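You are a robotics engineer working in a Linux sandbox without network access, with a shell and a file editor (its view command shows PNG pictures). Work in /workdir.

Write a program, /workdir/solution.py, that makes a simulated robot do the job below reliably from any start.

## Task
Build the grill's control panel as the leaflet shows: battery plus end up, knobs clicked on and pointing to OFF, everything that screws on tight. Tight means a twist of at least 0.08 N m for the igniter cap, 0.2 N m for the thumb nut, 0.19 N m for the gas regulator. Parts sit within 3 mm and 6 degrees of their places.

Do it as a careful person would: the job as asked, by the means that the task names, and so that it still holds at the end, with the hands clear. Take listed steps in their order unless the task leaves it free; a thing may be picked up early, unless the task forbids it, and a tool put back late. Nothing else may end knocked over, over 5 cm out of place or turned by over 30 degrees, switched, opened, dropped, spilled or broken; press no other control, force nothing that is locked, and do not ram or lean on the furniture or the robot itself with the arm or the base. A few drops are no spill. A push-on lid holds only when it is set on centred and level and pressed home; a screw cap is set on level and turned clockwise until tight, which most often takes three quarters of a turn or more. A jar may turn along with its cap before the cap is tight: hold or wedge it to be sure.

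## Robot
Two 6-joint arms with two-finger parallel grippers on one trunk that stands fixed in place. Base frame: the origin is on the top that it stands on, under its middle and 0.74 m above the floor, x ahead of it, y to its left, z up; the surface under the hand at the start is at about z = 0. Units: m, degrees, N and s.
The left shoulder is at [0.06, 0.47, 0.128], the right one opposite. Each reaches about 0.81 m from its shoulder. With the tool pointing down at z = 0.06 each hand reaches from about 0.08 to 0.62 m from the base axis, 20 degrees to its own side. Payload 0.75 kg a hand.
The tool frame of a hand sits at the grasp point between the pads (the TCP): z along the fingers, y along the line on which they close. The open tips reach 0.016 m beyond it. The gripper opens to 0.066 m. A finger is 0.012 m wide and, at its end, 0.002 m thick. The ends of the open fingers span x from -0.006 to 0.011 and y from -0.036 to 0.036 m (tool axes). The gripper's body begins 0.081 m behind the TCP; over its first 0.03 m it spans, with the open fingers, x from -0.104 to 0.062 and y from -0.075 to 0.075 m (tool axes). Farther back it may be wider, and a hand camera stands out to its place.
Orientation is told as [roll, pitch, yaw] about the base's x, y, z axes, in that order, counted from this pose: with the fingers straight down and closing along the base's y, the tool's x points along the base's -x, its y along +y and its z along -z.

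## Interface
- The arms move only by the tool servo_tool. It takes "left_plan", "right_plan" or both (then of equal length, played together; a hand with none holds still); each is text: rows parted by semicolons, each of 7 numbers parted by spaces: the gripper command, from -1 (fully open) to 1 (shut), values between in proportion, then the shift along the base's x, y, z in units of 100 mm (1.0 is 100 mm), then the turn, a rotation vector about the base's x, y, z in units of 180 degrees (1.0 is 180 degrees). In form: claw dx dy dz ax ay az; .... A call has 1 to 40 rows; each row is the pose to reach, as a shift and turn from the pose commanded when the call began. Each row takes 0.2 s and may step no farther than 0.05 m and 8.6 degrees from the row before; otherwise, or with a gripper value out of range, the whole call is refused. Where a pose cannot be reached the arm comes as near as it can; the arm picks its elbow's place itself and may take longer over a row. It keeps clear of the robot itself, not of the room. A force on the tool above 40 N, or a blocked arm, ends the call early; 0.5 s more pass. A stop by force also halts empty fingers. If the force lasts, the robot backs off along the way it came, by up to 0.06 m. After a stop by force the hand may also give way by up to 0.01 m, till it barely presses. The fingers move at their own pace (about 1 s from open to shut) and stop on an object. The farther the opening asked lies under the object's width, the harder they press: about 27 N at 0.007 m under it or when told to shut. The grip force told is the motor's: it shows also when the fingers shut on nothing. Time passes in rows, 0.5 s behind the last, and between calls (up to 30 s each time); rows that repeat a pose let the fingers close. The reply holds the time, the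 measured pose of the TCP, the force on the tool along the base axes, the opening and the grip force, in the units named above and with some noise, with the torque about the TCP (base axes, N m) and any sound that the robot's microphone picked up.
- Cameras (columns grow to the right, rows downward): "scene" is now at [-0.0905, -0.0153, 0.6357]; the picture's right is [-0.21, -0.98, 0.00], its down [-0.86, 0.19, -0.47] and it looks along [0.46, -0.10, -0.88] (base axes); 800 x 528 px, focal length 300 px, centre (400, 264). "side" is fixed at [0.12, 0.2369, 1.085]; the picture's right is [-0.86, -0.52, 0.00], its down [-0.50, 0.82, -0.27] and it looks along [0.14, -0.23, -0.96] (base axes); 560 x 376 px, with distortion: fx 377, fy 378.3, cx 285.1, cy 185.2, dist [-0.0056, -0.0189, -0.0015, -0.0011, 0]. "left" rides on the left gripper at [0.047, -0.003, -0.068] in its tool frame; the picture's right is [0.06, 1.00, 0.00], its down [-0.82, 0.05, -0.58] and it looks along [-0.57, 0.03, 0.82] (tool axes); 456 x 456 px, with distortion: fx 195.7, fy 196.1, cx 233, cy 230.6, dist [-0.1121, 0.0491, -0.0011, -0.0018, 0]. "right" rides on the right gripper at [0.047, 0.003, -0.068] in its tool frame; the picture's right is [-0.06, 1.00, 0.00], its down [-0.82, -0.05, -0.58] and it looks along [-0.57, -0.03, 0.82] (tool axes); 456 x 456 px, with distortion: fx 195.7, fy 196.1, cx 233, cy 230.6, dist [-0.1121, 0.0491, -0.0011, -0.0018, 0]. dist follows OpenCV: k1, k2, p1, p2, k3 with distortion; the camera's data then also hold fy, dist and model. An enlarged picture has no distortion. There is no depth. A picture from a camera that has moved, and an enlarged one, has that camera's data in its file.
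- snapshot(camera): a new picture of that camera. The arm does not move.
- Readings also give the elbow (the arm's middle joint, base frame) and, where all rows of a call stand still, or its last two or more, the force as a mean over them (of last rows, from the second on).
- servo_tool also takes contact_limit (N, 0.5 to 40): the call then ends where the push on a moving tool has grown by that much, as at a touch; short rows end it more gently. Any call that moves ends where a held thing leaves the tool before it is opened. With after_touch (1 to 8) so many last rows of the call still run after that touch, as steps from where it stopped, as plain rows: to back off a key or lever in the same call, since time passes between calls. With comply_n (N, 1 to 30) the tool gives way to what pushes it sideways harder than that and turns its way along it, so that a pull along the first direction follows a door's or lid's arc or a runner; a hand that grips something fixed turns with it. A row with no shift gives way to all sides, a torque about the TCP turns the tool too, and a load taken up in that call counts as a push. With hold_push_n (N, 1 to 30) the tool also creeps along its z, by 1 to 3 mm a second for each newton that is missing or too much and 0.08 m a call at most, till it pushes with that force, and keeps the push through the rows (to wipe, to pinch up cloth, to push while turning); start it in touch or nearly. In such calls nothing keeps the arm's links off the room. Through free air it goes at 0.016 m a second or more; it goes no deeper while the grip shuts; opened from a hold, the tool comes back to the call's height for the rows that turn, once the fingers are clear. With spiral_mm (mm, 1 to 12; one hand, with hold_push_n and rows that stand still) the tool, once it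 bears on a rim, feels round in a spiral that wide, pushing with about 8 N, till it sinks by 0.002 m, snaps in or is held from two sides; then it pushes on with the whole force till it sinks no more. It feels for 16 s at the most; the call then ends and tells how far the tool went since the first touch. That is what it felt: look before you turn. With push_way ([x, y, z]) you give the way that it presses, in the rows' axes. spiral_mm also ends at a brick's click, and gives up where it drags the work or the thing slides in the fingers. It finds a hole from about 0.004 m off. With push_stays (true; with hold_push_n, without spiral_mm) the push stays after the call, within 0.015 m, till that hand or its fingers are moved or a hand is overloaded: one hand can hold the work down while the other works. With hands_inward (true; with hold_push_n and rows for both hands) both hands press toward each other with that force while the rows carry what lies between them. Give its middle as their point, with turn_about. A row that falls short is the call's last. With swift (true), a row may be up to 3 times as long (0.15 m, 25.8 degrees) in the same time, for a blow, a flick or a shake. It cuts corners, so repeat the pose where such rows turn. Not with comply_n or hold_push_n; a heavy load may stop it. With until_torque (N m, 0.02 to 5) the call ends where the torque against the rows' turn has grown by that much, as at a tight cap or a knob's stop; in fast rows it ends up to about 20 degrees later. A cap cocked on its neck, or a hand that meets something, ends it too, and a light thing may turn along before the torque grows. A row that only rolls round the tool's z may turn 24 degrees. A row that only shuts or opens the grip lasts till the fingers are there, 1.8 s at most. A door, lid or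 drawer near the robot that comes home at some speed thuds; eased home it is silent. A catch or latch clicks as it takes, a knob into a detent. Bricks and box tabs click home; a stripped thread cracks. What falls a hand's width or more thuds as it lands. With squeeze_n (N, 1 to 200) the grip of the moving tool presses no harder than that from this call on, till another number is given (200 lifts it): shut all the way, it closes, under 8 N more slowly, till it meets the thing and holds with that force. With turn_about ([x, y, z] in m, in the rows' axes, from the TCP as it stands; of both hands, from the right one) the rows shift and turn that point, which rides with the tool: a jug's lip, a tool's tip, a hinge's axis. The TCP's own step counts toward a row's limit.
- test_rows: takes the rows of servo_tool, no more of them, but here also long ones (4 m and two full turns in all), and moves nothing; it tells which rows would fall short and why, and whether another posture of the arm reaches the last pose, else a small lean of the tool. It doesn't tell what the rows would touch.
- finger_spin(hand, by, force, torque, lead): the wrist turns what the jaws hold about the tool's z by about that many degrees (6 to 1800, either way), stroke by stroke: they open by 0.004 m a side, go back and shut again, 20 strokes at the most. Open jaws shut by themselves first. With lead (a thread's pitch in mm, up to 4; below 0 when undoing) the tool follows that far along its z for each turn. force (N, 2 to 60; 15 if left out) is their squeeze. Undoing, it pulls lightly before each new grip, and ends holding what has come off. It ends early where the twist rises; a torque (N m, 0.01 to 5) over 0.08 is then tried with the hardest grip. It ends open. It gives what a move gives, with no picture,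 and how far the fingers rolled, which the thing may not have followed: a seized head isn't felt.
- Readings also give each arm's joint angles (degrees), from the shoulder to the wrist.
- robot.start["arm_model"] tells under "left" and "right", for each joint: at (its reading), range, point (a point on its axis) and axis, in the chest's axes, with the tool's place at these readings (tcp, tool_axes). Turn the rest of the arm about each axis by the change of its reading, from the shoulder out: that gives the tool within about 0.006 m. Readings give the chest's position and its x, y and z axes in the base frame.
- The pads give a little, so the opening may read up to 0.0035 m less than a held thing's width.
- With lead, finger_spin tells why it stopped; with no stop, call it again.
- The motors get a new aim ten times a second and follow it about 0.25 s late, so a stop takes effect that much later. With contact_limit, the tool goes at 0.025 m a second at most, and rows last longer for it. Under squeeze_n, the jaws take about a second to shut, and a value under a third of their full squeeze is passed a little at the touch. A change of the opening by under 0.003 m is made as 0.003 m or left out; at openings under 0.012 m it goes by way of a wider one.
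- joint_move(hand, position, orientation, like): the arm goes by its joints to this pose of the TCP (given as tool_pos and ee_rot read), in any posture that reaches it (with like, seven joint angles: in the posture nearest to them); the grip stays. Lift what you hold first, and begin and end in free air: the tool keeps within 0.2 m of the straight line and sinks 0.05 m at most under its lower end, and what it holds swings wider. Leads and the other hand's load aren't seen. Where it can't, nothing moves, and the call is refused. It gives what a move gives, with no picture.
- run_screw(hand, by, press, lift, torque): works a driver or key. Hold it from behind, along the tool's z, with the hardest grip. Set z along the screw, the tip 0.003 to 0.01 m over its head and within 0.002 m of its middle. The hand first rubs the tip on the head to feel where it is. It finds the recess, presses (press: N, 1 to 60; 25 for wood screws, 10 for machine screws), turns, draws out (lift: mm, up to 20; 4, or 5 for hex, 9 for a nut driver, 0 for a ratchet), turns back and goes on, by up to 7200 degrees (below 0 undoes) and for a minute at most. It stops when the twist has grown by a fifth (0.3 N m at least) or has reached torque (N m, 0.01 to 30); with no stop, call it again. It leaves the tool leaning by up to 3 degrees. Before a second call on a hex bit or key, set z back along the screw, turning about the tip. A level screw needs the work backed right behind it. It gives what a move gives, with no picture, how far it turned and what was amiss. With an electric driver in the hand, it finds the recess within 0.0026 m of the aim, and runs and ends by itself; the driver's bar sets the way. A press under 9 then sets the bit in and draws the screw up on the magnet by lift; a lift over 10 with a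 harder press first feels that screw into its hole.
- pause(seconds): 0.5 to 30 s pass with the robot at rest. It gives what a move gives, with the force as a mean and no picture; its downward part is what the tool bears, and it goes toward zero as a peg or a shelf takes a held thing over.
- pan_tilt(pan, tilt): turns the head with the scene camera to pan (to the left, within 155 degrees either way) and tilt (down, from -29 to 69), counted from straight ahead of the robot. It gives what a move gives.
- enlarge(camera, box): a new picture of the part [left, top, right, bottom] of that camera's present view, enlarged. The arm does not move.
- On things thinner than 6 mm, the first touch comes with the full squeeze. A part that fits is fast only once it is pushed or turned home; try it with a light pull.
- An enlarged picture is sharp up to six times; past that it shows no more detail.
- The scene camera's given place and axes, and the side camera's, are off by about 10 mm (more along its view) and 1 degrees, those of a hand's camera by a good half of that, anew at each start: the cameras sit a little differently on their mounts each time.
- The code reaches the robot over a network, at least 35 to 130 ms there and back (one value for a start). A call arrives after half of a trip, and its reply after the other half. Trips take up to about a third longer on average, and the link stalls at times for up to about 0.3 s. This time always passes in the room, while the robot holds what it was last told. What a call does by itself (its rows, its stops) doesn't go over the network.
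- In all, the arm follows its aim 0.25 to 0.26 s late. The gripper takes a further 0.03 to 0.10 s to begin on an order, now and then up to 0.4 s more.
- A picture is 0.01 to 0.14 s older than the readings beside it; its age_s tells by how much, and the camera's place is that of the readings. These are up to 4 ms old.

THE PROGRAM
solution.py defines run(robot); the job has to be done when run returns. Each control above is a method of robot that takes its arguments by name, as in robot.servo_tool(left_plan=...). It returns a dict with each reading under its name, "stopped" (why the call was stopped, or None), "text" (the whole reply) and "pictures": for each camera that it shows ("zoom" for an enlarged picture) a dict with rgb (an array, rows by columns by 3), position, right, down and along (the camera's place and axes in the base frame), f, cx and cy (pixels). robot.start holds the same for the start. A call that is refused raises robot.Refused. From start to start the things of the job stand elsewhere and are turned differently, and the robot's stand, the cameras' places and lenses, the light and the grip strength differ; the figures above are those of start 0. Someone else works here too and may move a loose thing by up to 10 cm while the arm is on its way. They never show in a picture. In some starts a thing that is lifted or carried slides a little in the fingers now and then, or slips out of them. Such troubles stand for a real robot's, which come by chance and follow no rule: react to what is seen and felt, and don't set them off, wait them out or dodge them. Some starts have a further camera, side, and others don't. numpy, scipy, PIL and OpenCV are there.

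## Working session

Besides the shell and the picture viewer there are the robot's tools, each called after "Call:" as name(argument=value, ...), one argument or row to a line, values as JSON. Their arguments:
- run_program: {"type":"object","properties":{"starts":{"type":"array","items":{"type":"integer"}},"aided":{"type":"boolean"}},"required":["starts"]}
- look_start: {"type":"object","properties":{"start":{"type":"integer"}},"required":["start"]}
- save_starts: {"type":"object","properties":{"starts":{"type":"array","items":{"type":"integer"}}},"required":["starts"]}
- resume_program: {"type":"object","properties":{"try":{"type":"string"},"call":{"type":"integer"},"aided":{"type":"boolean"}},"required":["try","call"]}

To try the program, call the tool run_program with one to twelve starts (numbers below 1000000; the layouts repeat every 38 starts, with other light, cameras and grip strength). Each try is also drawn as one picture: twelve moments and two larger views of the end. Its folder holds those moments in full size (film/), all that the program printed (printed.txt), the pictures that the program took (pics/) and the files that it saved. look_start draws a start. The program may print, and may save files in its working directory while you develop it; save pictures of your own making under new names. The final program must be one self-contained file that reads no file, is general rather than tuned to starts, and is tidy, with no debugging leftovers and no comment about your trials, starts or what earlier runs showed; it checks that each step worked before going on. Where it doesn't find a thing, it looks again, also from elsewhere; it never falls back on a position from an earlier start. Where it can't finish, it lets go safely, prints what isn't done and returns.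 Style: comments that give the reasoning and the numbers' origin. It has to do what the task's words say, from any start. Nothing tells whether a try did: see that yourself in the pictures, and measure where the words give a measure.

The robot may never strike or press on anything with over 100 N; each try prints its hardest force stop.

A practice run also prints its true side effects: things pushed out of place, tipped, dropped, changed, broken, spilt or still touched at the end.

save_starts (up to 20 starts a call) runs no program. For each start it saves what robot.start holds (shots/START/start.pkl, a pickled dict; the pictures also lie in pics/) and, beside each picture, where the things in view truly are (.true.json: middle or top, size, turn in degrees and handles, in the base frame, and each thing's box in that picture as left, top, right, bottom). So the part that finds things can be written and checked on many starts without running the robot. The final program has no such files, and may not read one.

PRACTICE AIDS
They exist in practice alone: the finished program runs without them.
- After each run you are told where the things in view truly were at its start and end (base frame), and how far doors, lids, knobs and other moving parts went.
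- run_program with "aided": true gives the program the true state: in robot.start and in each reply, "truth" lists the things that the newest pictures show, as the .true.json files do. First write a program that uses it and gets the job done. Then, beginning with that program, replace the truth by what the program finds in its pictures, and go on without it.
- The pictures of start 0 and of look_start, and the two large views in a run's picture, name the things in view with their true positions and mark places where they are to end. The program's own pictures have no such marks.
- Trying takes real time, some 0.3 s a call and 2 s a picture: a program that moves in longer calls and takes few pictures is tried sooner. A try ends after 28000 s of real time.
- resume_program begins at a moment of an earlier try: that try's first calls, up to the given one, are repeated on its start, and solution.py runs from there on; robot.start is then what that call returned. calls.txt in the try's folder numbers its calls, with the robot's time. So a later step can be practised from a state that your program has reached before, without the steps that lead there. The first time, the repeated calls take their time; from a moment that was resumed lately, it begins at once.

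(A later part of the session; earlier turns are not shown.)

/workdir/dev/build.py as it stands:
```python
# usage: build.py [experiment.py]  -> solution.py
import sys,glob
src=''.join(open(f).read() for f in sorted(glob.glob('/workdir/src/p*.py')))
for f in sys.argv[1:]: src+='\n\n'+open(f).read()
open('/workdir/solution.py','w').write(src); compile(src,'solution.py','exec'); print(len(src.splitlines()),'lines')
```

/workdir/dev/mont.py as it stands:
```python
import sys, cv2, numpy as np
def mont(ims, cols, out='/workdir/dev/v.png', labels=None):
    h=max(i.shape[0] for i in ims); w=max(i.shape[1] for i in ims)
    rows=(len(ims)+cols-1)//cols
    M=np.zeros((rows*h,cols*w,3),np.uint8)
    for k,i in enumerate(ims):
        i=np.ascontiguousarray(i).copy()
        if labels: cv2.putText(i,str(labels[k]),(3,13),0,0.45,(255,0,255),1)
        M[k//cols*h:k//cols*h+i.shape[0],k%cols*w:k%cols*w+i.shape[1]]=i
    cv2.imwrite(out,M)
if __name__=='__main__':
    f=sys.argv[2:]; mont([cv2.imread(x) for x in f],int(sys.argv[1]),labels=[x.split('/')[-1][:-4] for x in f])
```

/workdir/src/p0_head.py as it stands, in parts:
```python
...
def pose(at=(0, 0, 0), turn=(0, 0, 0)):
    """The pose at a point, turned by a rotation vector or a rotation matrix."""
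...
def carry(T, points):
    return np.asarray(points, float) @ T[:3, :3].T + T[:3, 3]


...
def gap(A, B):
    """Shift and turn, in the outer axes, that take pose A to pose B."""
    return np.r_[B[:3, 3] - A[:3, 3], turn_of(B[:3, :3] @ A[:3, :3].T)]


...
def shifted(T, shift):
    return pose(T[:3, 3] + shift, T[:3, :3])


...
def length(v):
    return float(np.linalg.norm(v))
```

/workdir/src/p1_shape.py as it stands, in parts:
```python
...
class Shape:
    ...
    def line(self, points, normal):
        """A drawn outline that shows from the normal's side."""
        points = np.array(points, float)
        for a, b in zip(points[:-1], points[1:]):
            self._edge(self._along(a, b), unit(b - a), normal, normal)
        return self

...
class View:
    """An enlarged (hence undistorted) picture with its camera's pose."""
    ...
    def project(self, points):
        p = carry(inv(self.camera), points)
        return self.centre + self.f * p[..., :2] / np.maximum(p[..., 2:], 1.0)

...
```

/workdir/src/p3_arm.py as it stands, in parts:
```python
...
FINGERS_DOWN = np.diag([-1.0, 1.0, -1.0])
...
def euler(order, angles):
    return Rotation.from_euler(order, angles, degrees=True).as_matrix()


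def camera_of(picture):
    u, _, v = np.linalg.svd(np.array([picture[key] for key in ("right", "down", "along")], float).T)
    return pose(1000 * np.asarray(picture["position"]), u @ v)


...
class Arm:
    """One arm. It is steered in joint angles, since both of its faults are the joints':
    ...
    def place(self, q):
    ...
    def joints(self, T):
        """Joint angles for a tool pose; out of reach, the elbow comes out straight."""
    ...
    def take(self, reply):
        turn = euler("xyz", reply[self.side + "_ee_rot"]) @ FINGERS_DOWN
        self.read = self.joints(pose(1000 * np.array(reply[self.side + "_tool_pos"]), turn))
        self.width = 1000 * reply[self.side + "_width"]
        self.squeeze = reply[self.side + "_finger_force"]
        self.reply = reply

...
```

```bash
cd /workdir; cat > dev/t5.py <<'E'
exec(open('/workdir/dev/vt.py').read())
for st in range(4):
    pics,log,M=pickle.load(open(f'/workdir/runs/010_start{st}/data.pkl','rb'))
    for side in('left','right'):
        sw=np.array([l[2] for l in log if l[0]=='sweep' and l[1]==side]); g=np.array([l[3] for l in log if l[0]=='sweep' and l[1]==side])
        sm=[[length(l[6][:2]) for l in log if l[0]=='small' and l[1]==side and l[2]==it] for it in range(4)]
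        sz=[[abs(l[6][2]) for l in log if l[0]=='small' and l[1]==side and l[2]==it] for it in range(4)]
        print(st,side,'sweep mean',sw.mean(0),'sd',sw.std(0),'| xy by iter',np.mean(sm,1),'max',np.max(sm,1),'z',np.mean(sz,1))
for l in [l for l in log if l[0]=='small'][:20]: print(l[2],'want',l[3][:5],'got',l[4][:5],'lag',l[5][:5],l[6][:3])
pics,log,M=pickle.load(open(f'/workdir/runs/010_start0/data.pkl','rb'))
ims=[]
for p in pics:
    if p['tag'].startswith('hand'):
        v=View(p['view'],camera_of(p['view'])); im=np.ascontiguousarray(v.rgb[...,::-1])
        b=v.project(carry(p['tool'],list(itertools.product((-104,62),(-75,75),(-81,-111))))).astype(int)
        for i,j in itertools.combinations(range(8),2):
            if i^j in(1,2,4): cv2.line(im,tuple(b[i]),tuple(b[j]),(0,255,0),1)
        ims.append(cv2.convertScaleAbs(im,alpha=1.5))
mont(ims,2)
E
python3 dev/t5.py
```

```text
0 left sweep mean [-0.15 -0.07  0.18  0.28 -0.25 -0.28] sd [0.19 0.74 0.53 0.46 0.55 0.7 ] | xy by iter [0.75 0.91 0.65 0.88] max [1.71 1.78 2.12 2.01] z [1.5  1.1  1.1  1.08]
0 right sweep mean [-0.13 -0.21  0.27  0.37 -0.28 -0.29] sd [0.22 0.7  0.78 0.56 0.73 0.79] | xy by iter [1.11 1.29 1.12 1.05] max [2.27 3.3  3.41 2.23] z [1.   0.77 1.15 0.8 ]
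1 left sweep mean [-0.11 -0.17  0.42  0.53 -0.51 -0.28] sd [0.46 0.81 0.82 1.   0.86 1.25] | xy by iter [1.21 1.1  0.97 0.94] max [2.28 2.45 2.94 2.45] z [0.96 0.84 0.75 1.03]
1 right sweep mean [-0.2  -0.17  0.29  0.51 -0.29 -0.59] sd [0.43 0.62 0.51 0.98 0.52 1.37] | xy by iter [1.46 1.   1.13 1.06] max [2.73 2.76 2.58 1.75] z [1.86 1.62 2.01 2.16]
2 left sweep mean [-0.18 -0.17  0.53  0.5  -0.58 -0.42] sd [0.34 1.16 1.18 1.12 0.93 1.29] | xy by iter [1.64 1.33 1.61 1.01] max [3.23 3.25 3.45 1.77] z [0.81 0.55 1.35 1.53]
2 right sweep mean [-0.23 -0.56  1.08  0.33 -0.69 -0.32] sd [0.52 1.53 2.36 0.56 1.3  0.98] | xy by iter [2.2  2.26 1.87 1.82] max [4.38 4.48 3.28 3.03] z [1.05 0.81 0.86 1.17]
3 left sweep mean [-0.13 -0.06  0.22  0.21 -0.27 -0.21] sd [0.28 0.98 0.67 0.47 0.68 0.66] | xy by iter [1.89 2.01 1.66 1.69] max [3.66 3.79 3.14 2.85] z [1.08 1.17 1.56 2.  ]
3 right sweep mean [-0.13 -0.15  0.25  0.31 -0.22 -0.37] sd [0.2  0.72 0.56 0.46 0.43 0.69] | xy by iter [0.76 0.97 1.17 0.78] max [2.09 1.57 2.16 1.45] z [0.91 1.11 1.26 0.99]
0 want [ 0.13 -2.67  4.95 -0.4  -4.59] got [ 0.23 -2.66  5.02 -0.38 -4.39] lag [-0.18  0.8  -0.5   0.15 -0.25] [-0.32 -1.3   0.5 ]
1 want [-0.1  -0.02 -0.07 -0.02 -0.2 ] got [-0.19 -0.19 -0.22 -0.13 -0.21] lag [ 0.08 -0.8   0.5  -0.15 -0.25] [ 0.68  1.2  -2.3 ]
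2 want [0.1  0.17 0.16 0.1  0.02] got [ 0.28  0.08  1.02 -0.07 -0.24] lag [-0.08 -0.63 -0.34 -0.05 -0.23] [ 0.48 -2.8   3.7 ]
3 want [-0.18  0.09 -0.86  0.17  0.26] got [-0.12  0.12 -1.89  0.26  0.68] lag [-0.    0.89  0.5   0.3   0.29] [-2.12  1.9  -5.1 ]
0 want [ 0.61  0.79 -1.8  -0.09  1.58] got [ 0.8   0.73 -1.49 -0.09  1.33] lag [-0.24  0.86 -0.5   0.21  0.25] [-1.23 -1.14  1.1 ]
1 want [-0.19  0.06 -0.31 -0.    0.25] got [-0.47  0.24 -0.61 -0.16  0.24] lag [ 0.18  0.8  -0.5  -0.15  0.25] [ 1.97  2.56 -0.  ]
2 want [ 0.28 -0.18  0.3   0.16  0.01] got [ 0.48 -0.09  0.29  0.06  0.36] lag [-0.18  0.62 -0.5   0.01  0.26] [-0.53 -1.74  0.7 ]
3 want [-0.19 -0.08  0.    0.1  -0.36] got [-0.35  0.04  0.34  0.23 -0.97] lag [ 0.18 -0.88  0.5   0.25  0.25] [0.37 1.16 2.8 ]
0 want [-0.66 -0.45  0.56 -0.13  0.05] got [-0.78 -0.34  0.3  -0.04  0.4 ] lag [-0.18 -1.    0.5   0.12 -0.25] [ 0.73  0.17 -0.38]
1 want [ 0.12 -0.11  0.25 -0.09 -0.35] got [ 0.53 -0.17  0.26 -0.37 -0.27] lag [-0.18 -0.8   0.5  -0.24  0.25] [-2.07 -1.53 -0.48]
2 want [-0.41  0.06 -0.01  0.28 -0.08] got [-0.55  0.05  0.07  0.26 -0.43] lag [ 0.18 -0.74  0.49 -0.15 -0.33] [0.73 1.47 0.32]
3 want [ 0.15  0.01 -0.08  0.03  0.35] got [ 0.38 -0.01 -0.45 -0.04  0.81] lag [-0.18  0.14  0.33  0.18 -0.25] [-1.47 -1.03 -2.08]
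0 want [-0.91 -0.29  0.77  0.06 -0.56] got [-1.18 -0.38  1.3   0.21 -1.01] lag [ 0.18  0.3  -0.5   0.24  0.25] [1.87 0.4  2.  ]
1 want [ 0.27  0.09 -0.53 -0.14  0.45] got [ 0.34 -0.03 -0.37 -0.01  0.26] lag [-0.18 -0.8   0.5   0.1  -0.25] [-0.93 -0.5  -0.2 ]
2 want [-0.07  0.12 -0.16 -0.13  0.19] got [-0.21  0.06 -0.58 -0.21  0.61] lag [ 0.18  0.67 -0.5  -0.28  0.44] [ 1.17  0.9  -2.7 ]
3 want [ 0.14  0.06  0.42  0.08 -0.41] got [-0.    0.02  1.18  0.29 -1.07] lag [-0.04  0.86 -0.5  -0.21  0.25] [ 0.77 -0.4   3.6 ]
0 want [ 1.46  0.01  0.07 -0.22 -0.13] got [ 1.76 -0.06  0.1  -0.14 -0.03] lag [ 0.32  0.9   0.5  -0.07 -0.25] [-2.2  -1.86 -0.43]
1 want [-0.3   0.07 -0.03 -0.08 -0.1 ] got [-0.48  0.42 -0.61 -0.22  0.13] lag [ 0.18  0.89  0.47 -0.23 -0.35] [1.   2.34 0.07]
2 want [ 0.18 -0.35  0.58  0.14 -0.24] got [ 0.42 -0.34 -0.13  0.24  0.02] lag [-0.18  0.8   0.58 -0.09 -0.5 ] [-3.1   0.44 -3.53]
3 want [-0.24 -0.02  0.7  -0.1  -0.25] got [-0.61 -0.3   0.96  0.01 -0.52] lag [ 0.18 -0.8   1.    0.05 -0.5 ] [ 2.5   1.34 -1.13]
```

View /workdir/dev/v.png

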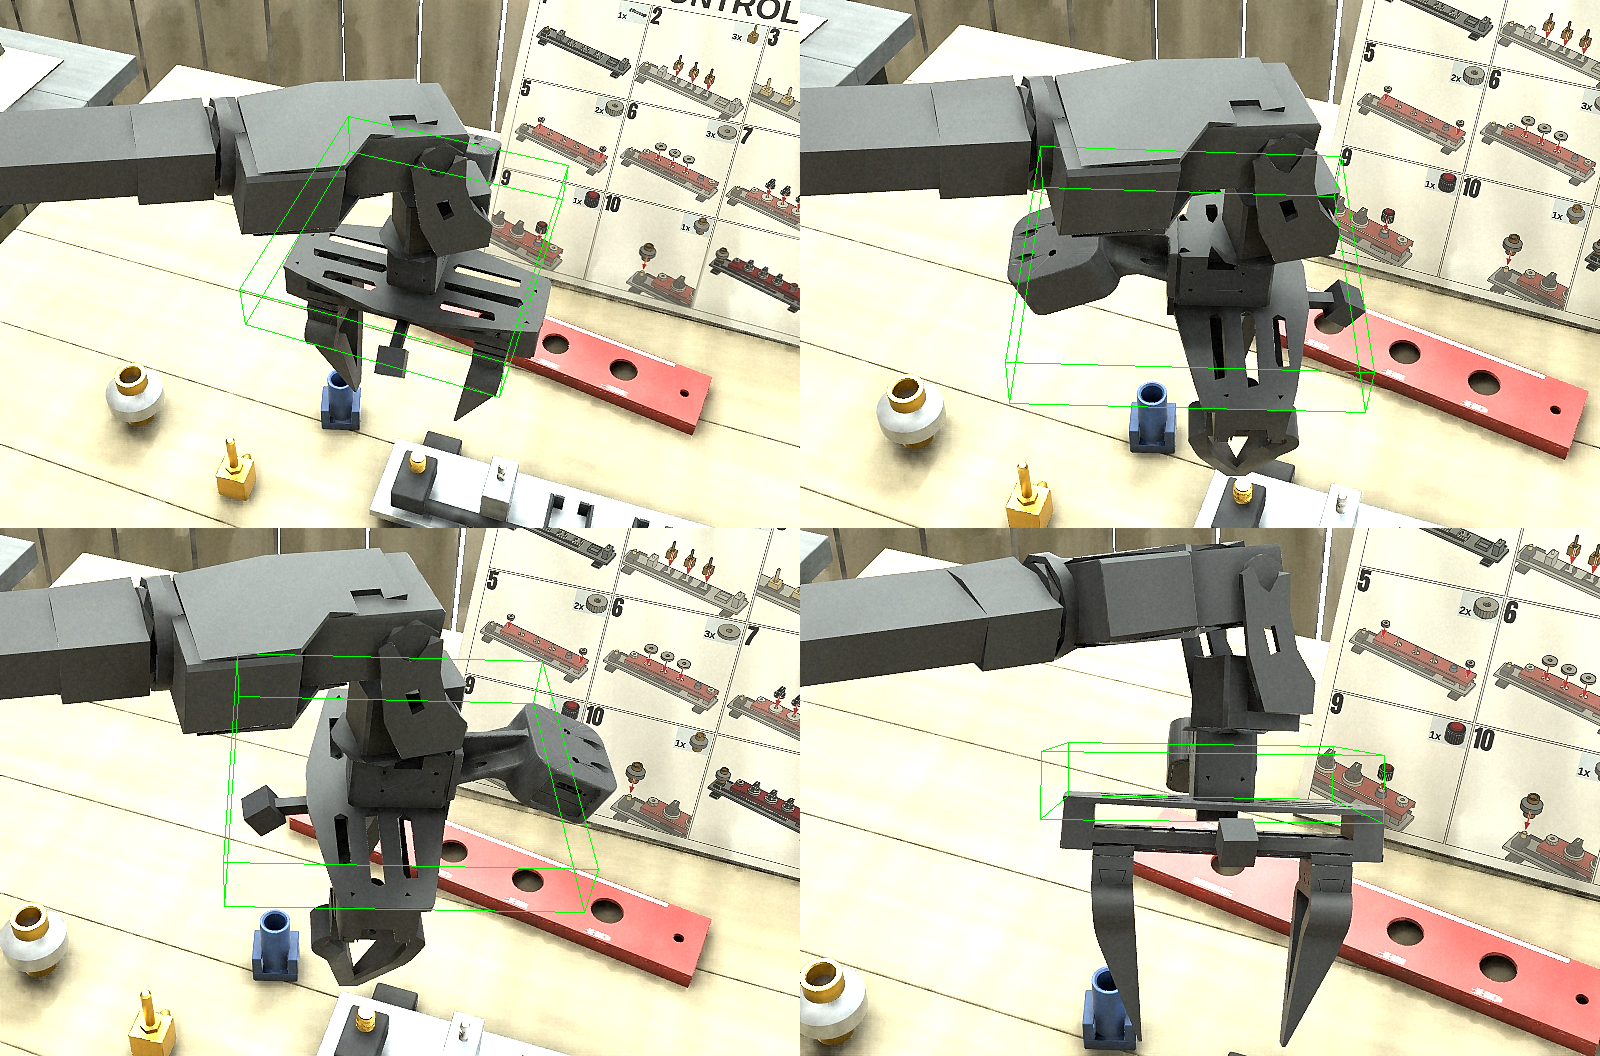

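```bash
cd /workdir; cat > dev/t5.py <<'E'
exec(open('/workdir/dev/vt.py').read())
for st,side in((2,'right'),(0,'left')):
    pics,log,M=pickle.load(open(f'/workdir/runs/010_start{st}/data.pkl','rb'))
    P=[p for p in pics if p['tag'].startswith('man') and p['side']==side]; L=[l for l in log if l[0]=='sweep' and l[1]==side]
    for k in range(1,12): print('moved',(P[k]['read']-P[k-1]['read']).round(0),'short',L[k][2])
E
python3 dev/t5.py
```

```text
moved [ -0.  22. -29.  17.  27.  38.] short [-0.21  0.06 -0.03  1.03 -0.31 -0.61]
moved [-26. -51.  58.   4. -14.  11.] short [-1.64  1.61  0.62 -0.15 -0.5  -1.96]
moved [ 21.  43. -47. -10.   3.   5.] short [ 0.28 -0.55 -1.15 -0.08  0.64  0.49]
moved [ 46.   5. -19. -25.  -3.   1.] short [ 0.12 -0.68  1.15 -0.26 -0.52  0.83]
moved [-43. -22.  33.  18.  -1.   8.] short [ 0.23  0.46  0.39  0.47 -0.1  -0.49]
moved [ 14. -44.  49.  16. -27.  62.] short [-1.27  0.7   0.56  1.62 -0.41 -2.44]
moved [  1.  54. -49. -23.  17.  66.] short [-0.49 -1.11  0.17  0.26 -0.49 -0.07]
moved [ 28. -18.  16. -18. -28.   6.] short [ 0.15  0.66 -0.5  -0.1   0.32  0.3 ]
moved [-19.  30. -47.  10.  54.   1.] short [-0.04 -1.18  0.92  0.04 -0.09 -0.18]
moved [  8. -45.  56.  -7. -35.   4.] short [-0.38  0.94  0.73  0.12 -0.86 -0.22]
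moved [-14.  38. -33.  24.  23.   2.] short [ 0.2  -0.85 -0.05  0.23 -0.26  0.13]
moved [-22.  -6.  10.  19.  -8.  14.] short [-0.23 -0.13  0.32  0.55 -0.47 -0.52]
moved [ 6. -1. -4.  3. 15. 17.] short [-0.24 -0.06  0.58  0.24 -0.13 -0.15]
moved [  3.  25. -34.  -9.  14.  33.] short [-0.22 -0.23 -0.27  0.8  -0.28  0.17]
moved [-10. -51.  76.  19. -61.   4.] short [-0.24  0.54  0.17  0.8  -0.24 -1.33]
moved [ 22.  38. -63. -18.  50.  19.] short [-0.08 -0.44 -0.08  0.1   0.47  0.23]
moved [ 10. -73. 101. -14. -58.  29.] short [-0.26  2.17  0.53 -0.21 -1.92  0.05]
moved [ 32.  30. -39.   2.  36.  28.] short [-0.1  -0.93 -0.03  0.28  0.18  0.08]
moved [-49.  23. -25.   9.  -0.   3.] short [ 0.07 -0.24  0.09  0.02 -0.46 -0.29]
moved [-13.  10. -15.  21.  14.  16.] short [-0.36 -0.36  0.41  0.77  0.06 -0.68]
moved [ 25.  21. -27. -30.   7.  43.] short [-0.36  0.39 -1.3   0.55  0.62  0.02]
moved [-35. -40.  56.  38. -26.   8.] short [-0.46  0.07  1.03  1.11 -0.66 -2.32]
```

```bash
cd /workdir; cat > dev/e_fric.py <<'E'
import pickle
def down(at,yaw=0,tilt=0,side=0): return pose(at,euler('ZYX',[yaw,tilt,side])@FINGERS_DOWN)
def run(robot):
    arms=[Arm(robot,s) for s in('left','right')]; log=[]; rng=np.random.default_rng(1)
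    cmd=[a.read.copy() for a in arms]
    def mv(qs,tag,n=None,hold=0):
        n=n or max(1,int(max(np.abs(q-c).max() for q,c in zip(qs,cmd))/3.5)+1); plans={}
        for a,q,c in zip(arms,qs,cmd):
            rows=[gap(a.place(c),a.place(c+(q-c)*k/n))/np.repeat((100,180),3) for k in list(range(1,n+1))+[n]*hold]
            plans[a.side+'_plan']=';'.join('-1 '+' '.join(f'{v:.6f}' for v in r) for r in rows)
        r=robot.servo_tool(**plans)
        for i,a in enumerate(arms): a.take(r); cmd[i]=qs[i].copy()
        log.append((tag,r['time_s'],np.array(cmd),np.array([a.read for a in arms]),r['stopped'],[r[a.side+'_ft_force']+r[a.side+'_torque'] for a in arms]))
    base=[a.joints(down((330,s*130,130),-s*20)) for a,s in zip(arms,(1,-1))]
    mv(base,'go'); mv(base,'rest')
    sc=np.array([.5,1.5,1,.5,.7,.7])*.1
    for k in list(range(1,13))+list(range(11,-13,-1))+list(range(-11,1)): mv([b+k*sc for b in base],'stair')
    for k in range(40):
        d=rng.normal(size=6)*sc*rng.choice([5,15]); mv([b+d for b in base],'rand',n=int(rng.choice([2,5])))
        if k%4==0: mv(list(cmd),'rest')
    for k in range(14):
        p=(rng.uniform(220,420),rng.uniform(130,500),rng.uniform(120,200)); y=rng.uniform(-40,40)
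        mv([a.joints(down((p[0],s*p[1],p[2]),s*y,0)) for a,s in zip(arms,(1,-1))],'big'); mv(list(cmd),'rest')
    pickle.dump(log,open('data.pkl','wb'))
E
python3 dev/build.py dev/e_fric.py
```

```text
550 lines
```

Call:
run_program(
  starts=[2,3],
)

```text
start 2: the program ran to its end; ended at 162 s after 128 calls; force stops 0; side effects: none; picture: runs/011_start2/film.png
truly, at the start (base frame, m): gas manifold middle [0.325, -0.086, 0.036], turned -91.0 degrees; gas valve middle [0.078, 0.336, 0.031], turned 116.0 degrees; knob bezel middle [0.096, -0.022, 0.007], turned 15.0 degrees; gas valve middle [0.161, 0.149, 0.031], turned 119.0 degrees; knob bezel middle [0.232, 0.199, 0.007], turned -96.0 degrees; gas valve middle [0.523, 0.284, 0.031], turned 3.0 degrees; knob bezel middle [0.446, 0.171, 0.007], turned 143.0 degrees; spark igniter middle [0.297, 0.41, 0.026], turned -59.0 degrees; igniter battery middle [0.216, -0.348, 0.025], turned -132.0 degrees; front panel middle [0.473, -0.08, 0.007], turned -90.0 degrees; burner knob middle [0.215, -0.115, 0.013], turned 35.0 degrees; burner knob middle [0.149, -0.203, 0.013], turned -117.0 degrees; burner knob middle [0.284, -0.453, 0.013], turned 72.0 degrees; thumb nut middle [0.093, -0.254, 0.008], turned 114.0 degrees; thumb nut middle [0.202, 0.007, 0.008], turned 78.0 degrees; igniter cap middle [0.461, -0.408, 0.015], turned -48.0 degrees
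truly, at the end (base frame, m): gas manifold middle [0.325, -0.086, 0.036], turned -91.0 degrees; gas valve middle [0.078, 0.336, 0.031], turned 116.0 degrees; knob bezel middle [0.096, -0.022, 0.007], turned 15.0 degrees; gas valve middle [0.161, 0.149, 0.031], turned 119.0 degrees; knob bezel middle [0.232, 0.199, 0.007], turned -96.0 degrees; gas valve middle [0.523, 0.284, 0.031], turned 3.0 degrees; knob bezel middle [0.446, 0.171, 0.007], turned 143.0 degrees; spark igniter middle [0.297, 0.41, 0.026], turned -59.0 degrees; igniter battery middle [0.216, -0.348, 0.025], turned -132.0 degrees; front panel middle [0.473, -0.08, 0.007], turned -90.0 degrees; burner knob middle [0.215, -0.115, 0.013], turned 35.0 degrees; burner knob middle [0.149, -0.203, 0.013], turned -117.0 degrees; burner knob middle [0.284, -0.453, 0.013], turned 72.0 degrees; thumb nut middle [0.093, -0.254, 0.008], turned 114.0 degrees; thumb nut middle [0.202, 0.007, 0.008], turned 78.0 degrees; igniter cap middle [0.461, -0.408, 0.015], turned -48.0 degrees

start 3: the program ran to its end; ended at 163 s after 128 calls; force stops 0; side effects: none; picture: runs/011_start3/film.png
truly, at the start (base frame, m): gas manifold middle [0.356, 0.017, 0.036], turned -92.0 degrees; gas valve middle [0.462, 0.356, 0.031], turned -64.0 degrees; knob bezel middle [0.195, 0.364, 0.007], turned -90.0 degrees; gas valve middle [0.253, 0.406, 0.031], turned 177.0 degrees; knob bezel middle [0.194, -0.053, 0.007], turned -28.0 degrees; gas valve middle [0.198, 0.529, 0.031], turned -8.0 degrees; knob bezel middle [0.184, 0.035, 0.007], turned -104.0 degrees; spark igniter middle [0.367, 0.265, 0.026], turned 153.0 degrees; igniter battery middle [0.287, -0.251, 0.025], turned 104.0 degrees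; front panel middle [0.519, -0.158, 0.007], turned -87.0 degrees; burner knob middle [0.096, -0.24, 0.013], turned 3.0 degrees; burner knob middle [0.329, -0.308, 0.013], turned -169.0 degrees; burner knob middle [0.217, -0.199, 0.013], turned 52.0 degrees; thumb nut middle [0.451, -0.125, 0.008], turned -169.0 degrees; thumb nut middle [0.295, -0.428, 0.008], turned 138.0 degrees; igniter cap middle [0.228, -0.267, 0.015], turned 134.0 degrees
truly, at the end (base frame, m): gas manifold middle [0.356, 0.017, 0.036], turned -92.0 degrees; gas valve middle [0.462, 0.356, 0.031], turned -64.0 degrees; knob bezel middle [0.195, 0.364, 0.007], turned -90.0 degrees; gas valve middle [0.253, 0.406, 0.031], turned 177.0 degrees; knob bezel middle [0.194, -0.053, 0.007], turned -28.0 degrees; gas valve middle [0.198, 0.529, 0.031], turned -8.0 degrees; knob bezel middle [0.184, 0.035, 0.007], turned -104.0 degrees; spark igniter middle [0.367, 0.265, 0.026], turned 153.0 degrees; igniter battery middle [0.287, -0.251, 0.025], turned 104.0 degrees; front panel middle [0.519, -0.158, 0.007], turned -87.0 degrees; burner knob middle [0.096, -0.24, 0.013], turned 3.0 degrees; burner knob middle [0.329, -0.308, 0.013], turned -169.0 degrees; burner knob middle [0.217, -0.199, 0.013], turned 52.0 degrees; thumb nut middle [0.451, -0.125, 0.008], turned -169.0 degrees; thumb nut middle [0.295, -0.428, 0.008], turned 138.0 degrees; igniter cap middle [0.228, -0.267, 0.015], turned 134.0 degrees
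```

```bash
cd /workdir; python3 -c "import matplotlib; print(matplotlib.__version__)"; cat > dev/plot.py <<'E'
import numpy as np, cv2
def plot(series,w=380,h=260,title='',lines=True):
    im=np.full((h,w,3),255,np.uint8); A=np.vstack([np.c_[x,y] for x,y in series]); lo,hi=A.min(0),A.max(0)+1e-9
    f=lambda x,y:(int(35+(x-lo[0])/(hi[0]-lo[0])*(w-45)),int(h-15-(y-lo[1])/(hi[1]-lo[1])*(h-35)))
    cv2.line(im,f(lo[0],0),f(hi[0],0),(200,200,200))
    for (x,y),c in zip(series,[(255,0,0),(0,0,255),(0,150,0),(0,150,200),(150,0,150),(0,0,0)]):
        P=[f(a,b) for a,b in zip(x,y)]
        for p in P: cv2.circle(im,p,2,c,-1)
        if lines: cv2.polylines(im,[np.array(P)],False,c,1,cv2.LINE_AA)
    cv2.putText(im,f'{title} x[{lo[0]:.2f},{hi[0]:.2f}] y[{lo[1]:.2f},{hi[1]:.2f}]',(3,12),0,.42,(0,0,0),1,cv2.LINE_AA); return im
E
cat > dev/t6.py <<'E'
exec(open('/workdir/dev/vt.py').read())
from plot import plot
L=[pickle.load(open(f'/workdir/runs/011_start{st}/data.pkl','rb')) for st in(2,3)]
ims=[]
for tag in('stair','rand','big'):
  for j in range(6):
    ser=[]
    for log in L:
      for a in range(2):
        C=np.array([l[2][a] for l in log]);R=np.array([l[3][a] for l in log]); ix=np.array([i for i,l in enumerate(log) if l[0]==tag])
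        ser.append((C[ix,j]-C[1,j],R[ix,j]-C[1,j]) if tag=='stair' else (np.clip(R[ix,j]-R[ix-1,j],-3 if tag=='rand' else -30,3 if tag=='rand' else 30),C[ix,j]-R[ix,j]))
    ims.append(plot(ser,330,300,f'{tag}{j+1}',tag=='stair'))
mont(ims,6)
for log in L:
    R=np.array([l[3] for l in log]); ix=np.array([i for i,l in enumerate(log) if l[0]=='rest']); print(np.abs(R[ix]-R[ix-1]).mean(0), {l[4] for l in log})
E
python3 dev/t6.py
```

```text
[[0.02 0.05 0.06 0.02 0.05 0.02]
 [0.02 0.05 0.07 0.02 0.06 0.03]] {None}
[[0.03 0.06 0.06 0.02 0.06 0.04]
 [0.02 0.05 0.06 0.03 0.04 0.05]] {None}Traceback (most recent call last):
  File "<string>", line 1, in <module>
    import matplotlib; print(matplotlib.__version__)
    ^^^^^^^^^^^^^^^^^
ModuleNotFoundError: No module named 'matplotlib'
```

View /workdir/dev/v.png

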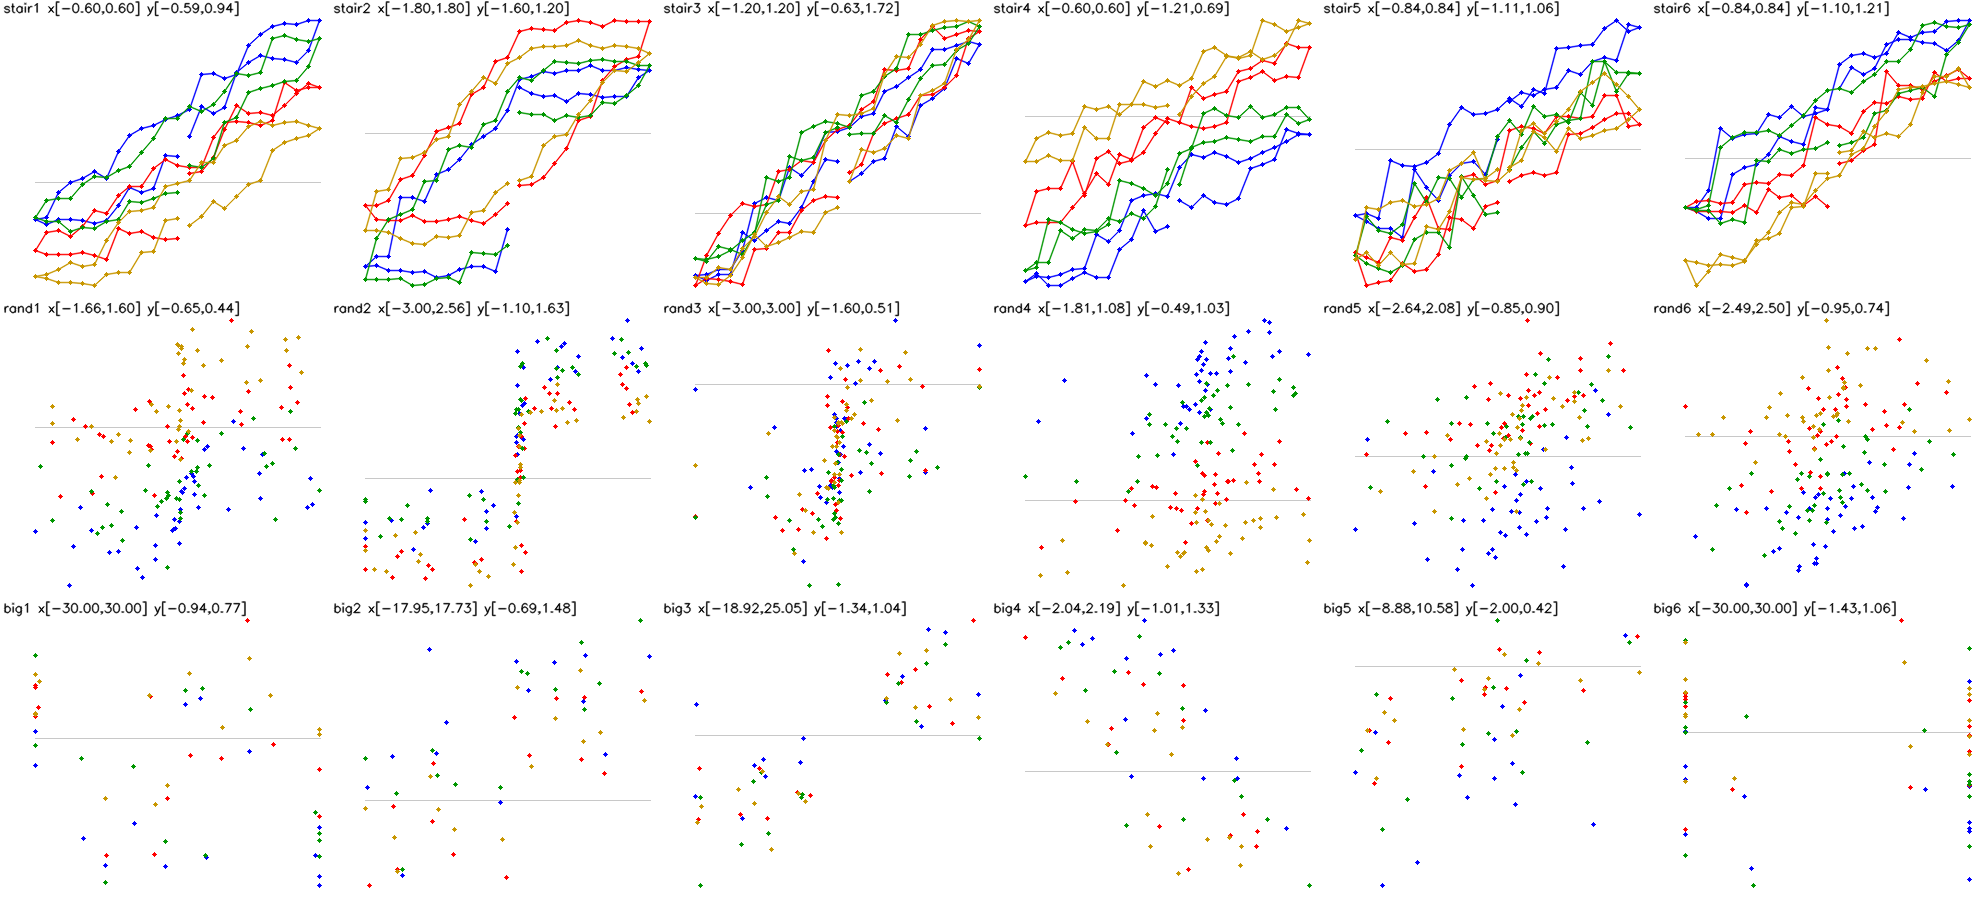

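```bash
cd /workdir; cat > dev/t7.py <<'E'
exec(open('/workdir/dev/vt.py').read())
from plot import plot
class Fake:
    def __init__(s,st): s.start=pickle.load(open(f'/workdir/shots/{st}/start.pkl','rb'))
arms=[Arm(Fake(2),s) for s in('left','right')]
L=[pickle.load(open(f'/workdir/runs/011_start{st}/data.pkl','rb')) for st in(2,3)]
ims=[]
for tag in('stair','rand','big'):
  sers=[[] for j in range(6)]
  for log in L:
    for a in range(2):
        C=np.array([l[2][a] for l in log]);R=np.array([l[3][a] for l in log]); ix=np.array([i for i,l in enumerate(log) if l[0]==tag])
        def loc(A,B,q): g=gap(A,B); Rz=euler('Z',q[0]); return np.r_[g[:3]@Rz,g[3:]@Rz]
        A=arms[a]; e=np.array([loc(A.place(R[i]),A.place(C[i]),C[i]) for i in ix]); m=np.array([loc(A.place(R[i-1]),A.place(R[i]),C[i]) for i in ix])
        for j in range(6): sers[j].append((np.arange(len(ix)),e[:,j]) if tag=='stair' else (m[:,j],e[:,j]))
  for j in range(6): ims.append(plot(sers[j],330,300,f'{tag} '+'r t z ar at az'.split()[j],tag=='stair'))
mont(ims,6)
E
python3 dev/t7.py
```

```text
(no output)
```

View /workdir/dev/v.png

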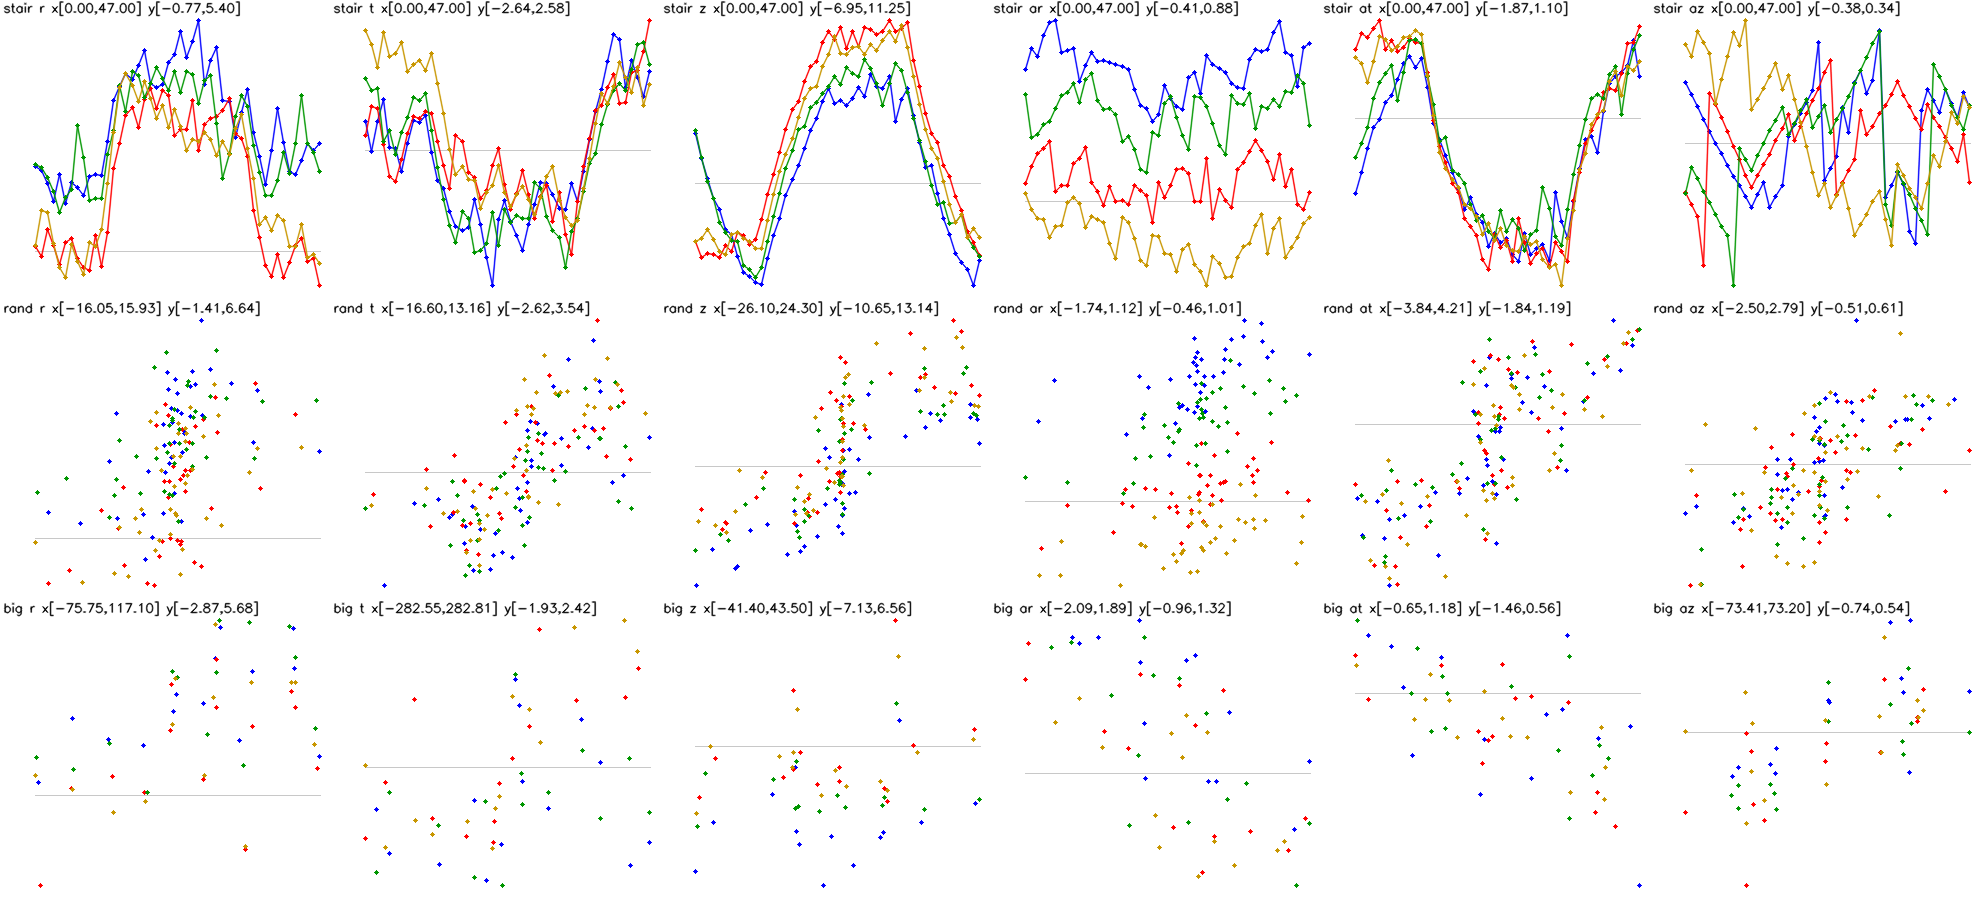

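```bash
cd /workdir; cat > dev/e_fric.py <<'E'
import pickle
def down(at,yaw=0,tilt=0,side=0): return pose(at,euler('ZYX',[yaw,tilt,side])@FINGERS_DOWN)
def run(robot):
    arms=[Arm(robot,s) for s in('left','right')]; log=[]; rng=np.random.default_rng(1)
    cmd=[a.read.copy() for a in arms]
    def mv(paths):
        plans={}
        for a,P,c in zip(arms,paths,cmd):
            rows=[gap(a.place(c),a.place(q))/np.repeat((100,180),3) for q in P]
            plans[a.side+'_plan']=';'.join('-1 '+' '.join(f'{v:.6f}' for v in r) for r in rows)
        r=robot.servo_tool(**plans)
        for i,a in enumerate(arms): a.take(r); cmd[i]=paths[i][-1].copy()
    def far(qs):
        n=int(max(np.abs(q-c).max() for q,c in zip(qs,cmd))/3)+1
        mv([[c+(q-c)*k/n for k in range(1,n+1)] for q,c in zip(qs,cmd)])
    play=np.array([.08,.55,.25,.05,.1,.12])
    for k in range(10):
        p=np.array([rng.uniform(290,360),rng.uniform(110,260),100.]); y=rng.uniform(-40,40)
        Ts=[down(p*(1,s,1),s*y) for s in(1,-1)]; G=[a.joints(T) for a,T in zip(arms,Ts)]
        for S in range(4):
            off=rng.normal(size=3)*(2.5,2.5,0)
            far([a.joints(shifted(T,off+(0,0,25))) for a,T in zip(arms,Ts)]); far([a.joints(shifted(T,off)) for a,T in zip(arms,Ts)])
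            dn=[g-a.joints(shifted(T,(0,0,1))) for a,T,g in zip(arms,Ts,G)]
            lag=[np.sign(d)*play*(abs(d)>.01) for d in dn]
            for it in range(4):
                paths=[]
                for i,a in enumerate(arms):
                    e=G[i]-a.read; c=cmd[i]
                    if S==0: paths.append([c+e,c+e])
                    if S==1:
                        l=np.clip(lag[i]+4*e,-play,play); paths.append([c+e+l-lag[i]]*2); lag[i]=l
                    if S==2:
                        b=dn[i]*7+np.sign(dn[i])*play*2*(abs(dn[i])>.01)+(.6,0,0,.4,0,.6); paths.append([c+e-b,c+e-b,c+e-b*.4,c+e-b*.15,c+e])
                    if S==3:
                        b=np.array([.35,1.2,.7,.3,.5,.5])*np.sign(dn[i]+1e-3); paths.append([c+e-b*f for f in(1,1,-.75,-.75,.55,.55,-.35,-.35,.15,0)])
                mv(paths); log.append((k,S,it,[gap(a.tool,T) for a,T in zip(arms,Ts)]))
            mv([[c+d*2.5,c+d*5] for c,d in zip(cmd,dn)]); log.append((k,S,4,[gap(a.tool,T) for a,T in zip(arms,Ts)]))
    pickle.dump(log,open('data.pkl','wb'))
E
python3 dev/build.py dev/e_fric.py
```

```text
564 lines
```

Call:
run_program(
  starts=[2,3],
)

```text
start 2: the program ran to its end; ended at 385 s after 280 calls; force stops 0; side effects: none; picture: runs/012_start2/film.png
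truly, at the start (base frame, m): gas manifold middle [0.325, -0.086, 0.036], turned -91.0 degrees; gas valve middle [0.078, 0.336, 0.031], turned 116.0 degrees; knob bezel middle [0.096, -0.022, 0.007], turned 15.0 degrees; gas valve middle [0.161, 0.149, 0.031], turned 119.0 degrees; knob bezel middle [0.232, 0.199, 0.007], turned -96.0 degrees; gas valve middle [0.523, 0.284, 0.031], turned 3.0 degrees; knob bezel middle [0.446, 0.171, 0.007], turned 143.0 degrees; spark igniter middle [0.297, 0.41, 0.026], turned -59.0 degrees; igniter battery middle [0.216, -0.348, 0.025], turned -132.0 degrees; front panel middle [0.473, -0.08, 0.007], turned -90.0 degrees; burner knob middle [0.215, -0.115, 0.013], turned 35.0 degrees; burner knob middle [0.149, -0.203, 0.013], turned -117.0 degrees; burner knob middle [0.284, -0.453, 0.013], turned 72.0 degrees; thumb nut middle [0.093, -0.254, 0.008], turned 114.0 degrees; thumb nut middle [0.202, 0.007, 0.008], turned 78.0 degrees; igniter cap middle [0.461, -0.408, 0.015], turned -48.0 degrees
truly, at the end (base frame, m): gas manifold middle [0.325, -0.086, 0.036], turned -91.0 degrees; gas valve middle [0.078, 0.336, 0.031], turned 116.0 degrees; knob bezel middle [0.096, -0.022, 0.007], turned 15.0 degrees; gas valve middle [0.161, 0.149, 0.031], turned 119.0 degrees; knob bezel middle [0.232, 0.199, 0.007], turned -96.0 degrees; gas valve middle [0.523, 0.284, 0.031], turned 3.0 degrees; knob bezel middle [0.446, 0.171, 0.007], turned 143.0 degrees; spark igniter middle [0.297, 0.41, 0.026], turned -59.0 degrees; igniter battery middle [0.216, -0.348, 0.025], turned -132.0 degrees; front panel middle [0.473, -0.08, 0.007], turned -90.0 degrees; burner knob middle [0.215, -0.115, 0.013], turned 35.0 degrees; burner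 knob middle [0.149, -0.203, 0.013], turned -117.0 degrees; burner knob middle [0.284, -0.453, 0.013], turned 72.0 degrees; thumb nut middle [0.093, -0.254, 0.008], turned 114.0 degrees; thumb nut middle [0.202, 0.007, 0.008], turned 78.0 degrees; igniter cap middle [0.461, -0.408, 0.015], turned -48.0 degrees

start 3: the program ran to its end; ended at 388 s after 280 calls; force stops 0; side effects: none; picture: runs/012_start3/film.png
truly, at the start (base frame, m): gas manifold middle [0.356, 0.017, 0.036], turned -92.0 degrees; gas valve middle [0.462, 0.356, 0.031], turned -64.0 degrees; knob bezel middle [0.195, 0.364, 0.007], turned -90.0 degrees; gas valve middle [0.253, 0.406, 0.031], turned 177.0 degrees; knob bezel middle [0.194, -0.053, 0.007], turned -28.0 degrees; gas valve middle [0.198, 0.529, 0.031], turned -8.0 degrees; knob bezel middle [0.184, 0.035, 0.007], turned -104.0 degrees; spark igniter middle [0.367, 0.265, 0.026], turned 153.0 degrees; igniter battery middle [0.287, -0.251, 0.025], turned 104.0 degrees; front panel middle [0.519, -0.158, 0.007], turned -87.0 degrees; burner knob middle [0.096, -0.24, 0.013], turned 3.0 degrees; burner knob middle [0.329, -0.308, 0.013], turned -169.0 degrees; burner knob middle [0.217, -0.199, 0.013], turned 52.0 degrees; thumb nut middle [0.451, -0.125, 0.008], turned -169.0 degrees; thumb nut middle [0.295, -0.428, 0.008], turned 138.0 degrees; igniter cap middle [0.228, -0.267, 0.015], turned 134.0 degrees
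truly, at the end (base frame, m): gas manifold middle [0.356, 0.017, 0.036], turned -92.0 degrees; gas valve middle [0.462, 0.356, 0.031], turned -64.0 degrees; knob bezel middle [0.195, 0.364, 0.007], turned -90.0 degrees; gas valve middle [0.253, 0.406, 0.031], turned 177.0 degrees; knob bezel middle [0.194, -0.053, 0.007], turned -28.0 degrees; gas valve middle [0.198, 0.529, 0.031], turned -8.0 degrees; knob bezel middle [0.184, 0.035, 0.007], turned -104.0 degrees; spark igniter middle [0.367, 0.265, 0.026], turned 153.0 degrees; igniter battery middle [0.287, -0.251, 0.025], turned 104.0 degrees; front panel middle [0.519, -0.158, 0.007], turned -87.0 degrees; burner knob middle [0.096, -0.24, 0.013], turned 3.0 degrees; burner knob middle [0.329, -0.308, 0.013], turned -169.0 degrees; burner knob middle [0.217, -0.199, 0.013], turned 52.0 degrees; thumb nut middle [0.451, -0.125, 0.008], turned -169.0 degrees; thumb nut middle [0.295, -0.428, 0.008], turned 138.0 degrees; igniter cap middle [0.228, -0.267, 0.015], turned 134.0 degrees
```

```bash
cd /workdir; cat > dev/t8.py <<'E'
exec(open('/workdir/dev/vt.py').read())
L=sum([pickle.load(open(f'/workdir/runs/012_start{st}/data.pkl','rb')) for st in(2,3)],[])
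for S in range(4):
    E=np.array([[l[3] for l in L if l[1]==S and l[2]==it] for it in range(5)]).reshape(5,-1,6)
    xy=np.linalg.norm(E[...,:2],axis=2)
    print(S,'xy',xy.mean(1),'best so far',np.minimum.accumulate(xy[:4]).mean(1),'z',abs(E[...,2]).mean(1),'rot',np.linalg.norm(E[...,3:],axis=2).mean(1)[:4],'drift',np.linalg.norm(E[4,:,:2]-E[3,:,:2],axis=1).mean().round(2))
E
python3 dev/t8.py
```

```text
0 xy [1.95 1.16 1.12 1.08 2.  ] best so far [1.95 1.05 0.77 0.67] z [1.72 1.71 1.38 1.1  1.92] rot [0.4  0.31 0.31 0.29] drift 1.79
1 xy [1.27 1.06 0.79 0.71 1.64] best so far [1.27 0.86 0.62 0.46] z [0.99 1.   0.64 0.54 1.28] rot [0.33 0.28 0.27 0.3 ] drift 1.44
2 xy [1.44 0.93 1.01 0.97 0.89] best so far [1.44 0.8  0.65 0.59] z [0.82 0.65 0.71 0.72 4.77] rot [0.34 0.26 0.23 0.24] drift 0.62
3 xy [2.13 1.34 1.31 1.24 1.75] best so far [2.13 1.19 0.9  0.65] z [6.7  1.3  1.09 1.16 1.47] rot [0.83 0.29 0.29 0.25] drift 1.37
```

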